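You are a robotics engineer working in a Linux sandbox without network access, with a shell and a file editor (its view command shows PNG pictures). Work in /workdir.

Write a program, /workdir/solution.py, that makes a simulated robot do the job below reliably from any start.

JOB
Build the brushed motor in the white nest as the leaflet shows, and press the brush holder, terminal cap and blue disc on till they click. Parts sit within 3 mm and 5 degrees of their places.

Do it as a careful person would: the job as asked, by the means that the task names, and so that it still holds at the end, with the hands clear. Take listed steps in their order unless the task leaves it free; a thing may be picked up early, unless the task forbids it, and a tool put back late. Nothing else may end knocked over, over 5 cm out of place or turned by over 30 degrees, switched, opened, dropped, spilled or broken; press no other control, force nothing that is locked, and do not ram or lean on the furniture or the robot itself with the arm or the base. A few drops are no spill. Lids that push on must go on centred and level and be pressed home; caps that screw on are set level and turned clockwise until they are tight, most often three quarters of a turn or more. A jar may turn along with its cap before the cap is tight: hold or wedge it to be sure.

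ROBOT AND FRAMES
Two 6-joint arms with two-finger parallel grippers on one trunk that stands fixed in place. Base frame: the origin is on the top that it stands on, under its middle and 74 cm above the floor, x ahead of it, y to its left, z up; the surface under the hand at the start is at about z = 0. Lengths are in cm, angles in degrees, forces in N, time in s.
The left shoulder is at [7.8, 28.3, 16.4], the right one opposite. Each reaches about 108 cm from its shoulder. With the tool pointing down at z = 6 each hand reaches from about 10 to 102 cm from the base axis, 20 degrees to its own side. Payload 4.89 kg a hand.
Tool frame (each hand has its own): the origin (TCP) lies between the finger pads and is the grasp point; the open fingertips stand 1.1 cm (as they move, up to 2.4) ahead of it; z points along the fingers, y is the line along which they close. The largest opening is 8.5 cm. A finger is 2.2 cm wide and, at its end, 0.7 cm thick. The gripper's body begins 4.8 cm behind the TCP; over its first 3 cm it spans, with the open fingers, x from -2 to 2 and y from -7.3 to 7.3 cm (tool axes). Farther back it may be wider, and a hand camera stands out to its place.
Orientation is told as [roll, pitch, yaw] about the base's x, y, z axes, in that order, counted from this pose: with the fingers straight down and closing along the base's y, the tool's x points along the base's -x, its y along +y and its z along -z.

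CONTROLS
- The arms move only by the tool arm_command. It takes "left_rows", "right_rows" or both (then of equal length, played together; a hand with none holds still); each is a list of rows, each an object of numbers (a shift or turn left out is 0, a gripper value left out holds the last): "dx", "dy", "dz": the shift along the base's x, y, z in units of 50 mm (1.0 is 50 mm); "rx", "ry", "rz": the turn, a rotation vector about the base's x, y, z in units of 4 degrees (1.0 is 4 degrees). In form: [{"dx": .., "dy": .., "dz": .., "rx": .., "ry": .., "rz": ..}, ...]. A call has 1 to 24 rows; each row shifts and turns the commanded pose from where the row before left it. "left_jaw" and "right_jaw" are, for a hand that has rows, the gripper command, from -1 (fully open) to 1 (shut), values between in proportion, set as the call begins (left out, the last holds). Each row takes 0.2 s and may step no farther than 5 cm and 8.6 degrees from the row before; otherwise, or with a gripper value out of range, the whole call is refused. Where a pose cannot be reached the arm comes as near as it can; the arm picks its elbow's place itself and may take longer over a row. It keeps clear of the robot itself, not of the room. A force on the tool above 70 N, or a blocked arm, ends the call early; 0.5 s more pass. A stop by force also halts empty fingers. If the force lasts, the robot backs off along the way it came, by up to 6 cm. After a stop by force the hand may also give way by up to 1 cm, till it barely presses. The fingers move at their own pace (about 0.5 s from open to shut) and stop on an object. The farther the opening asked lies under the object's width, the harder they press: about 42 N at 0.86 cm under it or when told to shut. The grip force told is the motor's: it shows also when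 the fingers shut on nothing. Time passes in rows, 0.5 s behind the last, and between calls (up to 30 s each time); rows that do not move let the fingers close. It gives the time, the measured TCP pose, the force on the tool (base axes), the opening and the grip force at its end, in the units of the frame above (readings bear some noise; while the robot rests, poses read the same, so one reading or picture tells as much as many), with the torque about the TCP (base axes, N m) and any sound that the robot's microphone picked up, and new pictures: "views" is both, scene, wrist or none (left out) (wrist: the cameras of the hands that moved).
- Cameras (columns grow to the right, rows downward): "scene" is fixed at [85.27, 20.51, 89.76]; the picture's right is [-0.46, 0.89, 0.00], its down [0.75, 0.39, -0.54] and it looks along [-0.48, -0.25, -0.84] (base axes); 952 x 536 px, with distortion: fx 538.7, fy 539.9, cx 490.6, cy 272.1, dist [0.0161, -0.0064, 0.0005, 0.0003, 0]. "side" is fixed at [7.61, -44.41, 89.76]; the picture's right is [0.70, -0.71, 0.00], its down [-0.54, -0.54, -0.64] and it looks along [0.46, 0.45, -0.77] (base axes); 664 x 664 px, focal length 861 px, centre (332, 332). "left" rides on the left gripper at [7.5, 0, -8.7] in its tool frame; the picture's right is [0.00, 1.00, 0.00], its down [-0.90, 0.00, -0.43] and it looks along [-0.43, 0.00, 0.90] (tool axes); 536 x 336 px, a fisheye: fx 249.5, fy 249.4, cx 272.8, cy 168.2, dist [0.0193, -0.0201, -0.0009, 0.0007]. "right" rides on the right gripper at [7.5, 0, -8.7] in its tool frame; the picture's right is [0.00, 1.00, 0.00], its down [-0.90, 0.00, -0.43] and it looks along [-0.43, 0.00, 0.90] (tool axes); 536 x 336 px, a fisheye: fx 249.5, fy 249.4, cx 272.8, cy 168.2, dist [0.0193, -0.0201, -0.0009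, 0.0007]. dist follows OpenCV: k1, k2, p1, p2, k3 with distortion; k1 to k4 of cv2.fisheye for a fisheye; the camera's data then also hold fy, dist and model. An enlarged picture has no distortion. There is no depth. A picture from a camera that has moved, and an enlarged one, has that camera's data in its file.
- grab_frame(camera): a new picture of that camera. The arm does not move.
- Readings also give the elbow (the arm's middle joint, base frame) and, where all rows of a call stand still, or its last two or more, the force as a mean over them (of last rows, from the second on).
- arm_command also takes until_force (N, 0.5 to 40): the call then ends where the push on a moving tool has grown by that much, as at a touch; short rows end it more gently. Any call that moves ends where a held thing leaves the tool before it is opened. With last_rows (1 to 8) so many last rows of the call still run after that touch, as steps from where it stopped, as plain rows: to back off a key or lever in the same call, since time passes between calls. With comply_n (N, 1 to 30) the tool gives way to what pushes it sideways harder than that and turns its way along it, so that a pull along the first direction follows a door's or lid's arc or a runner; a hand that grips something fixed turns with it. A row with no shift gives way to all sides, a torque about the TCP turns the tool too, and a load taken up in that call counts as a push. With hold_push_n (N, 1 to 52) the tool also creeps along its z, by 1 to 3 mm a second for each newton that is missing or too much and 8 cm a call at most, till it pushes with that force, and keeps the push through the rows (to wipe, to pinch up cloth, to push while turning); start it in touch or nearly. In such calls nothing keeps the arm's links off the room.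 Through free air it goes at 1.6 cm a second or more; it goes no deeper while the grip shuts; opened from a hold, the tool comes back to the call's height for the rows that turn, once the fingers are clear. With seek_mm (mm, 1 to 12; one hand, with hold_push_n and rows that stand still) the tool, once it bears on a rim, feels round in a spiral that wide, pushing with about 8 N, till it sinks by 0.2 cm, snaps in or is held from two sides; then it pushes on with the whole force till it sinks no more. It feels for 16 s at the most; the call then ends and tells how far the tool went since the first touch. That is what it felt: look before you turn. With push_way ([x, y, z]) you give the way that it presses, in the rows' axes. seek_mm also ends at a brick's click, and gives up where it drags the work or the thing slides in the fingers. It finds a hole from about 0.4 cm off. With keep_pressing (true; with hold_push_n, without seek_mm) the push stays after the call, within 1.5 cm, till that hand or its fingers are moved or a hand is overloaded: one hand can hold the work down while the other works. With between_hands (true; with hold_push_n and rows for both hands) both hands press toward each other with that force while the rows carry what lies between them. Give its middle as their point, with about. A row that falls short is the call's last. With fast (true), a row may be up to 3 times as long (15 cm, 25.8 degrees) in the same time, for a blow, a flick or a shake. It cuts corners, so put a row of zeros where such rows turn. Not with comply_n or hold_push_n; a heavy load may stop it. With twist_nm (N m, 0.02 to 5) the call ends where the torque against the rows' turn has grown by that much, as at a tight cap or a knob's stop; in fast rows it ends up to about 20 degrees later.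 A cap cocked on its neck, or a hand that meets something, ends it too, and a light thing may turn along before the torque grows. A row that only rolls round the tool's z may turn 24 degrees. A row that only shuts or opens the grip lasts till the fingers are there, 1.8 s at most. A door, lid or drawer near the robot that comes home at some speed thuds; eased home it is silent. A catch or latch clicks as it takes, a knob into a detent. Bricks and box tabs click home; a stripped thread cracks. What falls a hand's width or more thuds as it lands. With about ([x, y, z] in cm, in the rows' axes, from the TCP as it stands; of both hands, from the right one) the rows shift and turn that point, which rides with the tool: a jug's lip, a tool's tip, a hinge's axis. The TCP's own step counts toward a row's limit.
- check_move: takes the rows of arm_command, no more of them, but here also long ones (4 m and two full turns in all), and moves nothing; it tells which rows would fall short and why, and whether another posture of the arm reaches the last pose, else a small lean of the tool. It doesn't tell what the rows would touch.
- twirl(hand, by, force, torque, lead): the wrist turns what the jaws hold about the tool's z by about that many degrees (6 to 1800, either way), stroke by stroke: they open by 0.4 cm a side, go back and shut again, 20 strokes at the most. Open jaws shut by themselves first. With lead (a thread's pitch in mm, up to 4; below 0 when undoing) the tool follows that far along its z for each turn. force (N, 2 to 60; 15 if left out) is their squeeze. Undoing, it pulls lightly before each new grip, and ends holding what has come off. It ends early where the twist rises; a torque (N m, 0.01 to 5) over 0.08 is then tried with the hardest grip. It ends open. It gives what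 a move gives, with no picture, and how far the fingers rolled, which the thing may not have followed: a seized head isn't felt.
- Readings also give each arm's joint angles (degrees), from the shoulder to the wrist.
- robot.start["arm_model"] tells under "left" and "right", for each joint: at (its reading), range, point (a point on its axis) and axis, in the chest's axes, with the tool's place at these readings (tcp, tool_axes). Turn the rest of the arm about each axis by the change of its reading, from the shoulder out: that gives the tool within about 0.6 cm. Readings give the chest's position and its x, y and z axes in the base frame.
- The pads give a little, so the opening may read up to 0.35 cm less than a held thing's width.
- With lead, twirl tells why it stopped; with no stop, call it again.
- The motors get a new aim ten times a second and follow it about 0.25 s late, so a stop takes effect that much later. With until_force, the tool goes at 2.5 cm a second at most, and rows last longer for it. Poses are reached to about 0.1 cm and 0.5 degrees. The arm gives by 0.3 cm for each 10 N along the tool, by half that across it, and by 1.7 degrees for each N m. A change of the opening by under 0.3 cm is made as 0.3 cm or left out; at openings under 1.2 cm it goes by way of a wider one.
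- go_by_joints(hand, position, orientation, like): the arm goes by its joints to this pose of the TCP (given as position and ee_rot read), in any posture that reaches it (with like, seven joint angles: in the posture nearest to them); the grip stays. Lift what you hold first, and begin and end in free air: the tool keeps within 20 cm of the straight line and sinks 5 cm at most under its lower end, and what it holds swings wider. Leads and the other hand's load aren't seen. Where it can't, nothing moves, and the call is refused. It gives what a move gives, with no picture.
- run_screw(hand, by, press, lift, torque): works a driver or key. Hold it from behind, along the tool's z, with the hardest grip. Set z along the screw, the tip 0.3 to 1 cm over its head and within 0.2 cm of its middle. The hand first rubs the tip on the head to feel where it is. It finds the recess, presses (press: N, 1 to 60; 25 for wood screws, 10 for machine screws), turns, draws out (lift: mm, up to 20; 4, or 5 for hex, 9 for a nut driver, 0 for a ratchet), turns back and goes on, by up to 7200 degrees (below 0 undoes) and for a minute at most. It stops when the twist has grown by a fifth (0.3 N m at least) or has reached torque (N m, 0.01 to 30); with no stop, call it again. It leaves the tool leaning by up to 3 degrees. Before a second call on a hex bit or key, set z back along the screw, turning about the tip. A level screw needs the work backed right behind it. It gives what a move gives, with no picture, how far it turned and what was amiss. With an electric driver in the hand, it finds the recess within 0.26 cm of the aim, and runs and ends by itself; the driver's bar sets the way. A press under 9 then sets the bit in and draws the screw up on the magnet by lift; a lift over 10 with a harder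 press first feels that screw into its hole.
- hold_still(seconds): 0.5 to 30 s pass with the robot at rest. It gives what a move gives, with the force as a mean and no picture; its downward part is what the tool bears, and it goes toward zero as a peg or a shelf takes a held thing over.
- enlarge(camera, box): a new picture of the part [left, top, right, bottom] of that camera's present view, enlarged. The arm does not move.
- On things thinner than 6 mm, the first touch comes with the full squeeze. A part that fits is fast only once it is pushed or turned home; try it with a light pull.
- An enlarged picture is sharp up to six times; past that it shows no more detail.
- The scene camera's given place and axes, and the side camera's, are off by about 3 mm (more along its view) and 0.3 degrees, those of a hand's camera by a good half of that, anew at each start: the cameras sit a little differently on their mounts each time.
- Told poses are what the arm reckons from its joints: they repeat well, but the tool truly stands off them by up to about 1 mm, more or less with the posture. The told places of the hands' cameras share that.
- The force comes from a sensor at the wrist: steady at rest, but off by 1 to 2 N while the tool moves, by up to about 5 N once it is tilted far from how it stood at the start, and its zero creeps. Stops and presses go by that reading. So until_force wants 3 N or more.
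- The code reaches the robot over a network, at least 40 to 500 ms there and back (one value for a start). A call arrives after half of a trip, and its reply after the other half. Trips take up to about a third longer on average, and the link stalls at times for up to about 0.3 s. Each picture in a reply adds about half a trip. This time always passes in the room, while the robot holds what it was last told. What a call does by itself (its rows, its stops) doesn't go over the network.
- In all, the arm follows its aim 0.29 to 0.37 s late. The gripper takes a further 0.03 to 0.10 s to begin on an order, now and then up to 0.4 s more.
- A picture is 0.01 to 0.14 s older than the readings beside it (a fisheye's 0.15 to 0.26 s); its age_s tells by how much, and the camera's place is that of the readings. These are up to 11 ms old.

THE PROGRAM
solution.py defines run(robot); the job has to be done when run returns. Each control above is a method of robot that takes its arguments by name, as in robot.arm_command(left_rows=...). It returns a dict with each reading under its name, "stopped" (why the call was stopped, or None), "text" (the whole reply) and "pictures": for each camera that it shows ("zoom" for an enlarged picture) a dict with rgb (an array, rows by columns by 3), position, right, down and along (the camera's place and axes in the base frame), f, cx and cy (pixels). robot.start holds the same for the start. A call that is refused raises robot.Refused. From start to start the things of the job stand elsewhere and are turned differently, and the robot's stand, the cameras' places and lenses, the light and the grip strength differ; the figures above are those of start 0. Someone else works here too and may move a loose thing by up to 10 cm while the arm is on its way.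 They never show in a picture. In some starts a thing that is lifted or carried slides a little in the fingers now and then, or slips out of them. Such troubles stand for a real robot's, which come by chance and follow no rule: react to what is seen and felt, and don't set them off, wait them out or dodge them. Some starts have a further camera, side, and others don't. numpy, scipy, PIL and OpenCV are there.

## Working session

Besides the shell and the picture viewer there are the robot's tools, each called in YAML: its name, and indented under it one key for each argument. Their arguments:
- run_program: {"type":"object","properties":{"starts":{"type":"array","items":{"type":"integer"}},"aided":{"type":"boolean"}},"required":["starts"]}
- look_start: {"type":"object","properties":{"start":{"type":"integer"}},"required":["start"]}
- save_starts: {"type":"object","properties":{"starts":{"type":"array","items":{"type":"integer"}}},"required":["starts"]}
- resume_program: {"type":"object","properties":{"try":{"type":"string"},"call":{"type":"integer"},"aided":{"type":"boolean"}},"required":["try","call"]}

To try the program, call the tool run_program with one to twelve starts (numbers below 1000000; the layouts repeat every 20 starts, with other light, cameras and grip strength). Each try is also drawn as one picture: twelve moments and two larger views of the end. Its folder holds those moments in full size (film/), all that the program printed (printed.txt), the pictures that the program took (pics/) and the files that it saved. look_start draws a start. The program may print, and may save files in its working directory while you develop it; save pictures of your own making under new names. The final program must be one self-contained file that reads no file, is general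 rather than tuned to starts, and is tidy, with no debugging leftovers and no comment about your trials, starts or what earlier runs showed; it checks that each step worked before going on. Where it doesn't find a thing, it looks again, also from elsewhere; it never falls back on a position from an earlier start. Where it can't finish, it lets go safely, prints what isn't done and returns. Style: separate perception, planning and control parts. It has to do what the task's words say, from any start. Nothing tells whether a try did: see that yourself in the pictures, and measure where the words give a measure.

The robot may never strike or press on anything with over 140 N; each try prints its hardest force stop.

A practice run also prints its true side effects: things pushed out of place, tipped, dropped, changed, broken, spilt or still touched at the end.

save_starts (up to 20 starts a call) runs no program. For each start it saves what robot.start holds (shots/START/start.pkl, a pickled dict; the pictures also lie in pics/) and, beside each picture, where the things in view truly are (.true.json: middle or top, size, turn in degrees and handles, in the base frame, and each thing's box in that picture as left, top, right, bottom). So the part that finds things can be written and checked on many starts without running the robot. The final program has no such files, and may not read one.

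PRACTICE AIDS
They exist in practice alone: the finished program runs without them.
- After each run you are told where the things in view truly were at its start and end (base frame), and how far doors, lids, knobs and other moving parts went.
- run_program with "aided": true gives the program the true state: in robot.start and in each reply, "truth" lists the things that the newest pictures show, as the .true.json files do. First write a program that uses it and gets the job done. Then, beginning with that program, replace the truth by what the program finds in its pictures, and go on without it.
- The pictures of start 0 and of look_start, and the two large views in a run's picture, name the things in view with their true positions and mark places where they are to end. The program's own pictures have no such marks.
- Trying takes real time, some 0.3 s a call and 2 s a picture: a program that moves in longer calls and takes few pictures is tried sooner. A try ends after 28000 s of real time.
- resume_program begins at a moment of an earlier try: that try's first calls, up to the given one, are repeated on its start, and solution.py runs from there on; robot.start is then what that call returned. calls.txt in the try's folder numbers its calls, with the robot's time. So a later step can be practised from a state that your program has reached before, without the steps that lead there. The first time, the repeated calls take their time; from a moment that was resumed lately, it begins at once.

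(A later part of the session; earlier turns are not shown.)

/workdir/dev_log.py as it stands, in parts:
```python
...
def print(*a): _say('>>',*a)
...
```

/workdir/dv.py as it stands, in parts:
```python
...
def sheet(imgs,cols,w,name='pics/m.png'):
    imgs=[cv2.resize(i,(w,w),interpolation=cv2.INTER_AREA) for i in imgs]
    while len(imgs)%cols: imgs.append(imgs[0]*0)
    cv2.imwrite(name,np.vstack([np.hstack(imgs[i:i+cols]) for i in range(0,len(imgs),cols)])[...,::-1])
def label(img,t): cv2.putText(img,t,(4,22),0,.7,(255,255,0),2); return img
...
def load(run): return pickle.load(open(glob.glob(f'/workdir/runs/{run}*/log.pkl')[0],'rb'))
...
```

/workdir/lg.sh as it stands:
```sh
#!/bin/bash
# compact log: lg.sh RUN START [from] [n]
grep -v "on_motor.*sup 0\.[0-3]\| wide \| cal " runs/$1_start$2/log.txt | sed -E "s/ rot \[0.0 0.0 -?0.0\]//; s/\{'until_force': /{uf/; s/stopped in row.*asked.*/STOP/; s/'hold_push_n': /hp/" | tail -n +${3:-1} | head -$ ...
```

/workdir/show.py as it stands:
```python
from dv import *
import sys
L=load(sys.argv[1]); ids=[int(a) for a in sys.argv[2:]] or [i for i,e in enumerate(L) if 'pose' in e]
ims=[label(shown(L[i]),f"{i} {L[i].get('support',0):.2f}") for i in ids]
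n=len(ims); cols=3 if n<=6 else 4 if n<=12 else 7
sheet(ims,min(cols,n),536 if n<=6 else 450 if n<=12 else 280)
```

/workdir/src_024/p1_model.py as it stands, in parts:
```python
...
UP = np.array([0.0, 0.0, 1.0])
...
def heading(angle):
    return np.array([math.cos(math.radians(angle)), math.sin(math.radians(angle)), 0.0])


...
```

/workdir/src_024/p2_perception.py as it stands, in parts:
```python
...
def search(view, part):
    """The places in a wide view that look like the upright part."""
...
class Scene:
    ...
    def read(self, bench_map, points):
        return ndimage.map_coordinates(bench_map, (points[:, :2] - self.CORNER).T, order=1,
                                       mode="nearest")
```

View /workdir/pics/m.png

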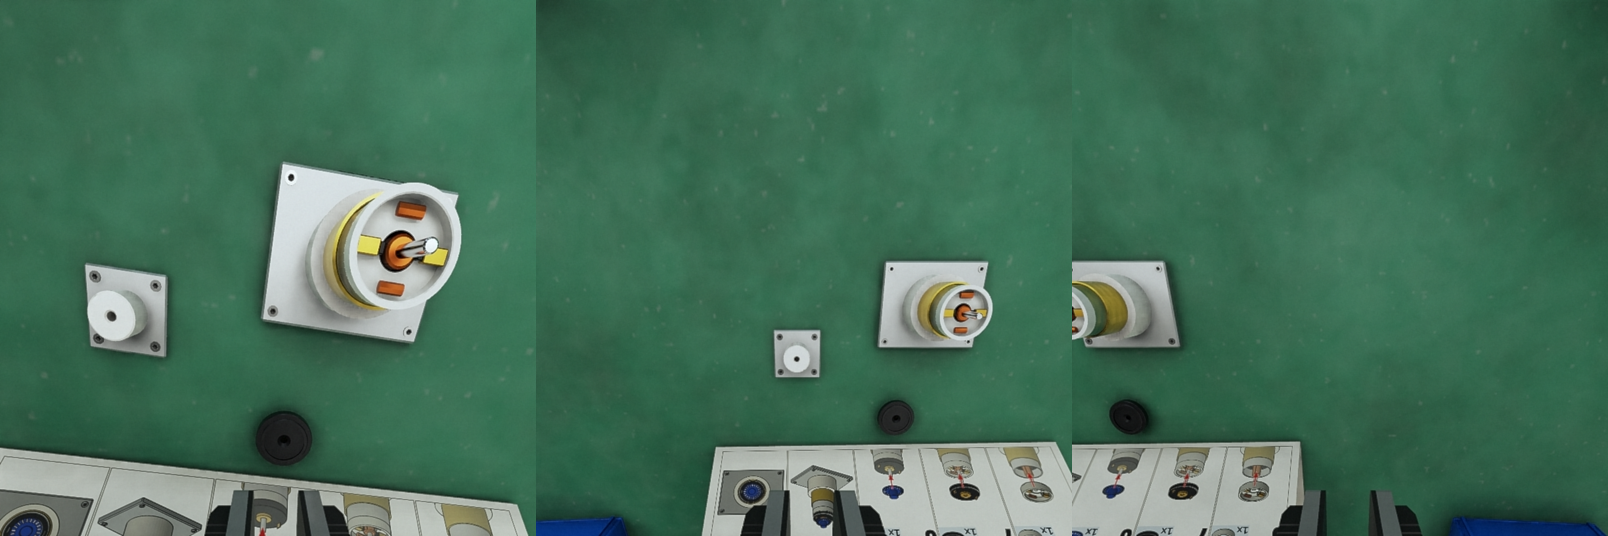

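```bash
cd /workdir && grep -n "wide\|cal \|found\|>>\| t[0-9]" runs/024_start122/log.txt | sed -n '22,62p' | cut -c1-90 | awk '{printf "%s | ", $0} END {print ""}' | cut -c1-2200; awk '{print $1,$2,$3,$4,$5}' runs/024_start122/calls.txt | sed -n '1,3p'; python3 - <<'E'
import re
L=open('/workdir/runs/024_start122/calls.txt').read().splitlines()
print(L[200][:200])
import itertools
out=[]
for k,g in itertools.groupby(L[150:420],key=lambda l:re.search(r'(arm_command|check_move|enlarge)',l)[1]+('L' if 'left' in l else 'R')):
    g=list(g); out.append(f"{g[0].split()[0]}:{k[:3]}{k[-1]}x{len(g)}")
print(' '.join(out))
E
```

```text
35:#24 wide [40 -36 34] | 36:#25 wide [34 31 34] | 37:#26 wide [58 -20 34] | 38:#27 wide [56 18 34] | 39:  found 0.84@[28 27]t92 0.77@[28 27]t91 0.72@[28 27]t89 0.36@[3 5]t92 0.32@[28 26]t0 0. | 40:#28 fallen magnet ring [28.1 26.7 2.0] t92 y-65 -> [28.2 26.7 1.9] t90 y-64 sup 0.76 | 41:#29 fallen magnet ring [28.2 26.7 1.9] t90 y-64 -> [28.2 26.7 1.9] t90 y-64 sup 0.84 | 42:   t187 r [28.17 26.76 3.31] yaw -244 o 5.28 F [-0.1 0.1 -0.2] {'until_force': 5}  | 43:   t189 r [28.17 26.77 3.32] yaw -244 o 3.71 F [-0.7 0.1 0.3]   | 45:   t193 r [28.14 26.70 17.75] yaw -244 o 0.0 F [-0.2 -0.1 -0.5]  stopped in row 6 (righ | 46:>> The magnet ring needs another attempt: stopped in row 6 (right hand): the held thing | 47:#31 wide [28 27 18] | 48:#32 fallen magnet ring [28.2 26.7 1.9] t90 y-64 -> None sup 0.01 | 49:#33 wide [28 27 18] | 50:#34 wide [42 -18 34] | 51:#35 wide [42 18 34] | 52:#36 wide [22 20 34] | 53:#37 wide [24 -14 34] | 54:#38 wide [32 0 34] | 55:#39 wide [40 -36 34] | 56:#40 wide [34 31 34] | 57:#41 wide [58 -20 34] | 58:#42 wide [56 18 34] | 59:  found 0.79@[27 38]t92 0.76@[27 38]t87 0.73@[27 38]t89 0.36@[3 5]t92 0.31@[27 39]t0 0. | 60:#43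 cal 6 ('[-0.11 -0.24 -0.24]', '[-0.14 -0.04 0.04]', '[16.96 4.98 0.00]', -270.0, 0. | 61:#44 fallen magnet ring [26.6 38.5 1.9] t89 y-54 -> [26.4 38.5 2.0] t90 y-54 sup 0.85 | 62:#45 fallen magnet ring [26.4 38.5 2.0] t90 y-54 -> [26.5 38.4 1.9] t90 y-54 sup 0.79 | 63:   t321 l [26.95 37.80 3.22] yaw -234 o 5.31 F [-0.9 -0.0 0.2] {'until_force': 5}  | 64:   t322 l [26.94 37.79 3.22] yaw -234 o 3.8 F [-0.8 -0.1 0.4]   | 66:   t336 l [22.90 37.83 2.67] yaw -14 o 3.8 F [-0.3 0.5 1.5] {'until_force': 4} stopped  | 67:#47 wide [23 38 18] | 68:#48 wide [42 18 34] | 69:#49 wide [42 -18 34] | 70:#50 wide [22 -20 34] | 71:#51 wide [24 14 34] | 72:  found 0.78@[22 38]t0 0.21@[23 -19]t0 0.21@[22 -9]t0 0.19@[12 -40]t0 0.18@[10 36]t0 0. | 73:>> The magnet ring needs another attempt: it was not found where a hand can get at it. | 74:#52 wide [32 -0 38] | 75:#53 wide [42 -18 34] | 76:#54 wide [42 18 34] | 77:#55 wide [22 20 34] | 
1 5.7 s arm_command 
2 7.8 s arm_command 
3 7.9 s check_move 
201 287.2 s check_move
151:armRx1 152:enlRx1 153:cheRx1 154:armRx1 155:enlRx1 156:cheRx1 157:armRx1 158:enlRx1 159:cheRx1 160:armRx1 161:enlRx1 162:cheRx1 163:armRx1 164:enlRx1 165:cheRx1 166:armRx1 167:enlRx1 168:cheRx1 169:armRx1 170:enlRx1 171:cheRx1 172:armRx1 173:enlRx1 174:cheRx1 175:armRx1 176:enlRx1 177:cheRx12 189:armRx5 194:cheRx1 195:armRx2 197:enlRx1 198:cheRx1 199:armRx1 200:enlRx1 201:cheRx1 202:armRx1 203:enlRx1 204:cheRx1 205:armRx1 206:enlRx1 207:cheRx1 208:armRx1 209:enlRx1 210:cheRx1 211:armRx1 212:enlRx1 213:cheRx13 226:armRx1 227:enlRx1 228:cheRx1 229:armRx2 231:enlRx1 232:armRx3 235:enlRx1 236:cheRx3 239:armRx6 245:cheRx2 247:enlRx1 248:cheRx1 249:armRx1 250:enlRx1 251:cheRx1 252:armRx1 253:enlRx1 254:cheRx1 255:armRx1 256:enlRx1 257:cheRx1 258:armRx1 259:enlRx1 260:cheRx44 304:armRx4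 308:cheRx44 352:armRx1 353:enlRx1 354:cheRx1 355:armRx1 356:enlRx1 357:cheRx1 358:armRx1 359:enlRx1 360:cheRx1 361:armRx1 362:enlRx1 363:cheRx1 364:armRx1 365:enlRx1 366:cheRx1 367:armRx1 368:enlRx1 369:cheRx1 370:armRx1 371:enlRx1 372:cheRx1 373:armRx1 374:enlRx1 375:cheRx1 376:armRx1 377:enlRx1 378:cheRx1 379:armRx1 380:enlRx1 381:cheRx1 382:armRx2 384:enlRx1 385:cheRx1 386:armRx2 388:enlRx1 389:armRx1 390:cheRx1 391:armRx1 392:enlRx1 393:cheRx1 394:armRx1 395:enlRx1 396:cheRx1 397:armRx2 399:enlRx1 400:armRx1 401:cheRx1 402:armRx1 403:enlRx1 404:cheRx1 405:armRx1 406:enlRx1 407:armRx1 408:cheRx1 409:armRx1 410:enlRx1 411:cheRx1 412:armRx1 413:enlRx1 414:cheRx1 415:armRx2 417:enlRx1 418:armRx3
```

View /workdir/runs/024_start122/film.png

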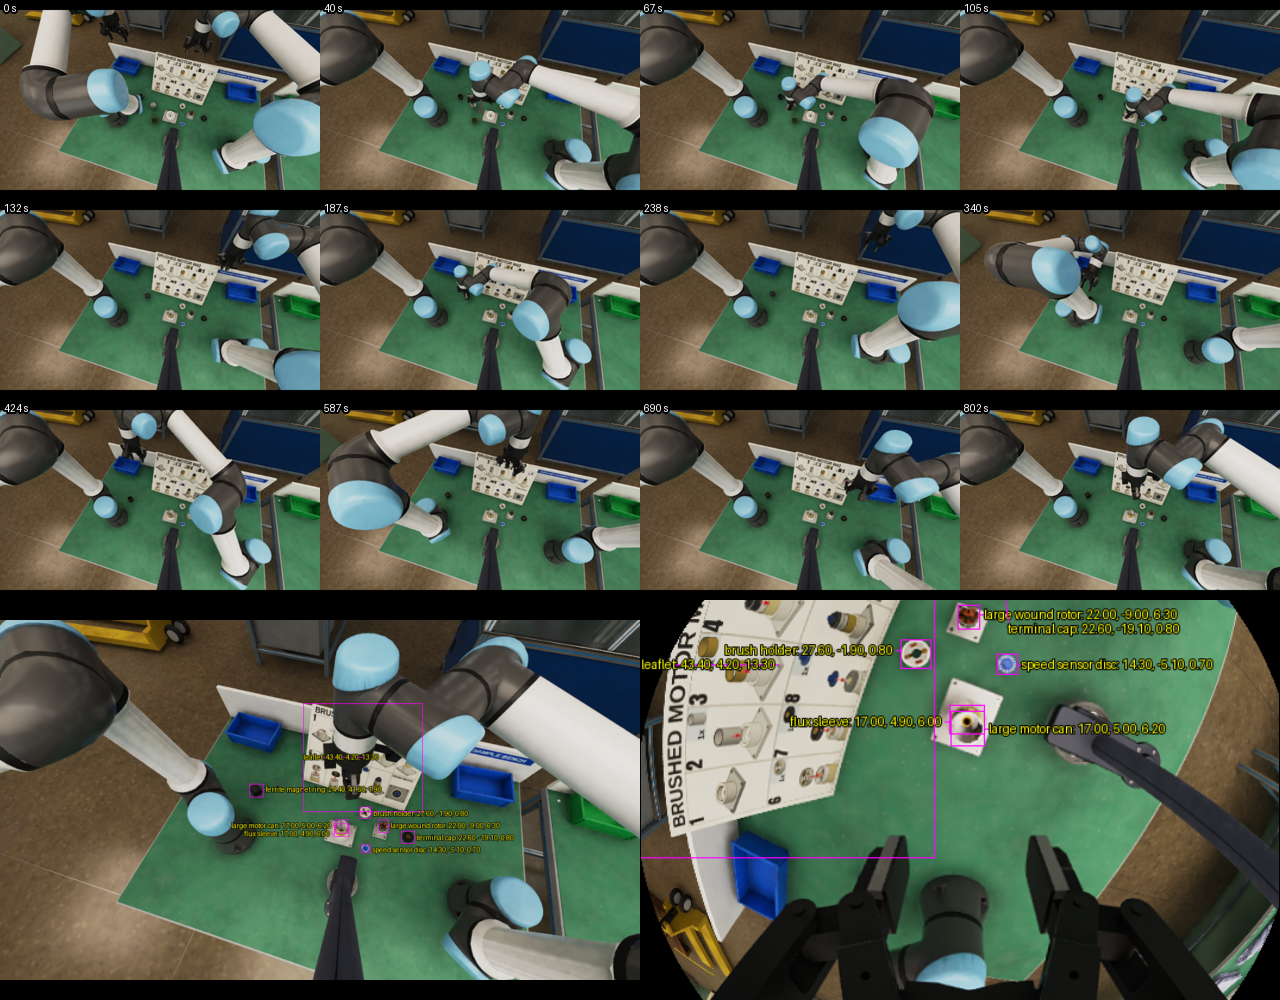

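```bash
cd /workdir && ./lg.sh 024 127 | sed -n '/standing can/,/on_motor can/p' | head -24; echo; ./lg.sh 024 121 | sed -n '/standing can/,$p' | grep -v "t[0-9]* [rl] .*o [0-9.]* F[^{]*$\|sleeve\|magnet\|disc" | head -52 | cut -c1-130
```

```text
#5 standing can [43.60 -7.76 0.00] d [-0.08 -0.13 0.00] sup 0.82 like 0.81
#6 standing can [43.58 -7.74 0.00] d [-0.02 0.01 0.00] sup 0.81 like 0.71
   t78 r [43.61 -7.75 5.79] yaw -240 o 5.72 F [-0.2 0.2 0.5] {uf5} 
   t81 r [43.61 -7.74 5.79] yaw -240 o 4.16 F [-0.2 0.6 -0.2]  
#7 held can [0.03 0.05 5.81] d [0.04 0.03 0.02] rot [-0.1 -0.3 -0.0] sup 0.92 
   t84 r [40.46 -6.43 11.17] yaw -240 o 0.0 F [0.0 0.7 0.2]  stopped in row 5 (right hand): the held thing left the tool; the commanded pose is now the
>> The can needs another attempt: stopped in row 5 (right hand): the held thing left the tool; the commanded pose is now the measured one.
#13 standing can [43.79 -7.63 0.00] d [0.21 0.11 0.00] sup 0.81 like 0.99
#14 standing can [43.80 -7.63 0.00] d [0.01 0.00 0.00] sup 0.90 like 0.99
   t109 r [43.79 -7.63 5.79] yaw 15 o 5.68 F [0.3 0.5 0.4] {uf5} 
   t110 r [43.79 -7.65 5.77] yaw 15 o 4.16 F [0.3 0.3 0.3]  
#15 held can [-0.00 0.07 5.79] d [-0.01 0.04 0.02] rot [-0.1 -0.1 0.0] sup 0.91 
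#16 held can [-0.00 0.07 5.78] d [0.00 0.00 -0.01] sup 0.94 
   t120 r [37.04 -5.03 8.97] yaw 30 o 4.16 F [-0.2 0.5 2.3] {uf8} STOP
#17 on_motor can [37.03 -4.95 3.17] d [0.03 -0.00 -0.03] sup 0.73 

#5 standing can [29.70 18.92 0.00] d [-0.21 0.08 0.00] sup 0.77 like 0.99
#6 standing can [29.69 18.87 0.00] d [-0.01 -0.05 0.00] sup 0.79 like 0.99
   t68 r [29.64 18.88 5.80] yaw 60 o 5.72 F [-0.5 0.0 0.1] {uf5} 
#7 held can [-0.14 -0.07 5.82] d [-0.11 -0.06 0.01] rot [0.2 -0.3 0.0] sup 0.89 
>> The can needs another attempt: stopped in row 5 (right hand): the held thing left the tool; the commanded pose is now the measu
#13 standing can [29.86 18.85 0.00] d [0.17 -0.02 0.00] sup 0.81 like 0.99
#14 standing can [29.59 19.21 0.00] d [-0.27 0.36 0.00] sup 0.01 like 0.00
>> The can needs another attempt: it was not as it had been seen.
#16 standing can [32.42 28.11 0.00] d [0.11 0.10 0.00] sup 0.73 like 0.99
#17 standing can [32.39 28.09 0.00] d [-0.03 -0.02 0.00] sup 0.84 like 0.99
   t104 r [32.45 28.08 5.81] yaw 15 o 5.72 F [0.6 0.2 0.2] {uf5} 
#18 held can [0.01 -0.08 5.83] d [-0.02 -0.10 0.05] rot [0.1 -0.2 0.0] sup 0.87 
#19 held can [0.02 -0.08 5.82] d [0.01 -0.01 -0.01] rot [-0.0 -0.0 0.0] sup 0.88 
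   t114 r [22.04 15.06 9.03] yaw 30 o 4.2 F [-0.4 -0.4 1.8] {uf8} STOP
#20 on_motor can [22.05 14.96 3.20] d [-0.02 0.02 -0.00] sup 0.77 
   t131 r [2.35 19.38 2.95] yaw 75 o 6.2 F [0.0 -0.1 0.0] {uf5} 
   t146 r [21.99 14.93 7.34] yaw 60 o 4.64 F [0.5 0.8 1.4] {uf8} STOP
   t160 r [19.28 3.81 4.74] yaw 30 o 5.32 F [-0.4 -0.4 0.2] {uf5} 
   t171 r [22.01 15.01 11.50] yaw 45 o 3.81 F [0.2 -0.1 0.0] {uf8} 
#31 standing rotor [27.08 0.93 0.60] d [-0.23 -0.02 0.00] sup 0.74 like 0.98
#32 standing rotor [27.09 0.96 0.60] d [0.01 0.03 0.00] sup 0.71 like 0.98
   t186 r [27.05 0.94 10.93] yaw 45 o 2.68 F [0.0 -0.2 0.3] {uf5} 
#33 held rotor [-0.02 -0.00 10.19] d [-0.02 0.04 -0.14] rot [-0.7 -0.6 -0.0] sup 0.72 
>> The rotor needs another attempt: stopped in row 5 (right hand): the held thing left the tool; the commanded pose is now the mea
  found 0.80@[27 1]t0 0.72@[27 1]t0 0.65@[27 1]t0 0.61@[27 1]t0 0.14@[21 15]t0 0.05@[24 15]t0
#42 standing rotor [27.09 0.94 0.60] d [-0.03 0.06 0.00] sup 0.71 like 0.98
#43 standing rotor [27.05 0.94 0.60] d [-0.04 0.00 0.00] sup 0.68 like 0.98
   t231 r [27.12 0.93 10.91] yaw 15 o 2.68 F [-0.2 -0.2 0.4] {uf5} 
#44 held rotor [0.07 0.06 10.18] d [0.01 0.01 -0.11] rot [-0.8 -0.5 -0.0] sup 0.70 
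#45 held rotor [0.03 0.06 10.18] d [-0.04 -0.00 -0.00] rot [0.0 -0.3 0.0] sup 0.73 
   t244 r [22.15 15.11 11.80] yaw 30 o 1.21 F [-0.3 0.0 0.2] {uf8} 
#46 on_motor rotor [22.07 14.91 1.48] d [-0.01 -0.03 -0.02] sup 0.67 
#47 standing brush holder [11.11 -4.07 0.00] d [-0.00 0.07 0.00] sup 0.85 like 0.97 turn -4.6
#48 standing brush holder [11.10 -4.09 0.00] d [-0.01 -0.02 0.00] sup 0.92 like 0.97 turn -4.5
   t258 r [11.15 -4.07 2.85] yaw 25 o 5.68 F [-0.2 0.1 -0.2] {uf5} 
#49 held brush holder [0.12 -0.06 2.79] d [0.06 -0.08 -0.07] rot [0.0 -0.1 -0.0] sup 0.93  turn -4.6
#50 held brush holder [0.11 -0.06 2.80] d [-0.00 0.00 0.01] rot [0.1 -0.3 -0.0] sup 0.86  turn 87.0
   t273 r [21.93 15.05 11.75] yaw -237 o 4.11 F [0.4 0.5 1.7] {uf8} STOP
#51 held brush holder [0.10 -0.07 2.82] d [-0.01 -0.00 0.02] rot [0.0 -0.1 0.0] sup 0.76  turn 89.6
   t276 r [21.97 15.11 11.73] yaw -237 o 4.11 F [-1.1 -0.5 16.5] {hp15} 
   t278 r [21.97 15.12 11.72] yaw -237 o 4.11 F [-2.7 -3.0 26.2] {hp25} 
   t280 r [21.92 15.09 11.60] yaw -237 o 4.11 F [-0.9 -4.8 35.0] {hp35}  heard: snap
#52 on_motor brush holder [22.06 14.91 8.80] d [-0.01 -0.03 -0.00] sup 0.85  turn 89.4
#53 standing terminal cap [24.30 -7.88 0.00] d [-0.11 0.13 0.00] sup 0.97 like 1.00 turn 11.1
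#54 standing terminal cap [24.28 -7.90 0.00] d [-0.02 -0.01 0.00] sup 0.96 like 1.00 turn 11.3
   t300 r [24.31 -7.89 2.58] yaw 11 o 5.61 F [0.0 -0.2 0.6] {uf5} 
#55 held terminal cap [0.06 -0.07 2.61] d [0.03 -0.06 0.02] rot [-0.0 -0.3 -0.0] sup 0.95  turn 11.3
#56 held terminal cap [0.06 -0.06 2.62] d [0.00 0.00 0.01] rot [-0.0 0.0 -0.0] sup 0.92  turn -84.3
   t314 r [22.05 15.02 12.85] yaw 84 o 4.16 F [0.0 0.9 1.3] {uf8} STOP
#57 held terminal cap [0.04 -0.07 2.65] d [-0.02 -0.00 0.03] rot [-0.0 -0.2 -0.0] sup 0.83  turn 89.5
   t316 r [22.06 15.02 12.83] yaw 84 o 4.16 F [-1.2 0.5 13.7] {hp15} 
   t318 r [22.08 15.07 12.78] yaw 84 o 4.16 F [-2.8 -2.0 25.5] {hp25} 
```

```bash
cd /workdir && ./lg.sh 024 127 | grep -B3 -A4 "held.*sup 0.33" | cut -c1-140; python3 show.py 024_start127 $(./lg.sh 024 127 | grep -A1 "held.*sup 0.33" | grep -o "^#[0-9]*" | tr -d '#')
```

```text
#34 standing brush holder [13.53 1.84 0.00] d [0.01 0.00 0.00] sup 0.83 like 0.96 turn -7.4
   t231 r [13.59 1.80 2.82] yaw 9 o 5.72 F [-0.3 -0.4 0.5] {uf5} 
   t233 r [13.59 1.80 2.82] yaw 9 o 4.16 F [-0.3 -0.1 1.0]  
#35 held brush holder [0.02 0.06 2.83] d [-0.03 0.01 0.01] rot [-0.2 0.5 0.0] sup 0.33  turn None
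#36 held brush holder [0.06 0.06 2.79] d [0.04 0.01 -0.04] rot [0.1 -0.4 -0.0] sup 0.90  turn -88.9
   t247 r [37.04 -5.03 11.73] yaw -75 o 4.16 F [0.1 -0.3 1.6] {uf8} STOP
#37 held brush holder [0.06 0.06 2.80] d [-0.01 -0.00 0.00] rot [0.0 -0.1 -0.0] sup 0.82  turn 89.3
   t250 r [37.05 -5.02 11.71] yaw -75 o 4.16 F [-3.1 -2.9 16.0] {hp15} 
```

View /workdir/pics/m.png

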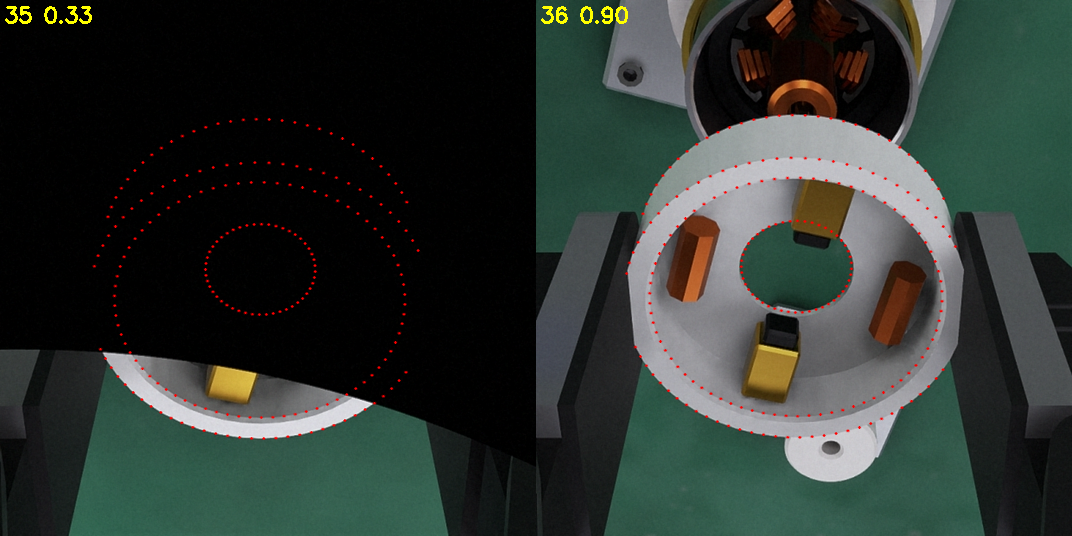

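```bash
cd /workdir && cat > t14.py <<'E'
from dv import *
ims=[]
for s in (0,2,4,7,9,13):
    st=pickle.load(open(f'shots/{s}/start.pkl','rb')); p=st['pictures']['scene']
    R=np.array([p['right'],p['down'],p['along']]).T; c=np.array(p['position'])
    def px(P):
        q=(np.array(P,float)-c)@R; return np.array([p['cx'],p['cy']])+p['f']*q[...,:2]/q[...,2:]
    k=4; img=cv2.resize(p['rgb'],None,fx=k,fy=k,interpolation=cv2.INTER_CUBIC)
    for z,r,col in ((0,5,(255,0,0)),(10,5,(255,255,0)),(20,5,(0,255,255)),(30,5,(255,0,255))):
        for a in range(0,360,10):
            u=px(r*heading(a)+z*UP)*k+(k-1)/2; cv2.circle(img,tuple(int(x) for x in u),2,col,-1)
    u=px([0,0,12])*k; x0,y0=int(max(u[0]-320,0)),int(max(u[1]-320,0))
    crop=np.zeros((640,640,3),np.uint8); cc=img[y0:y0+640,x0:x0+640]; crop[:cc.shape[0],:cc.shape[1]]=cc
    ims.append(label(crop,str(s)+str(c.round())))
sheet(ims,3,500)
E
python3 t14.py
```

```text
(no output)
```

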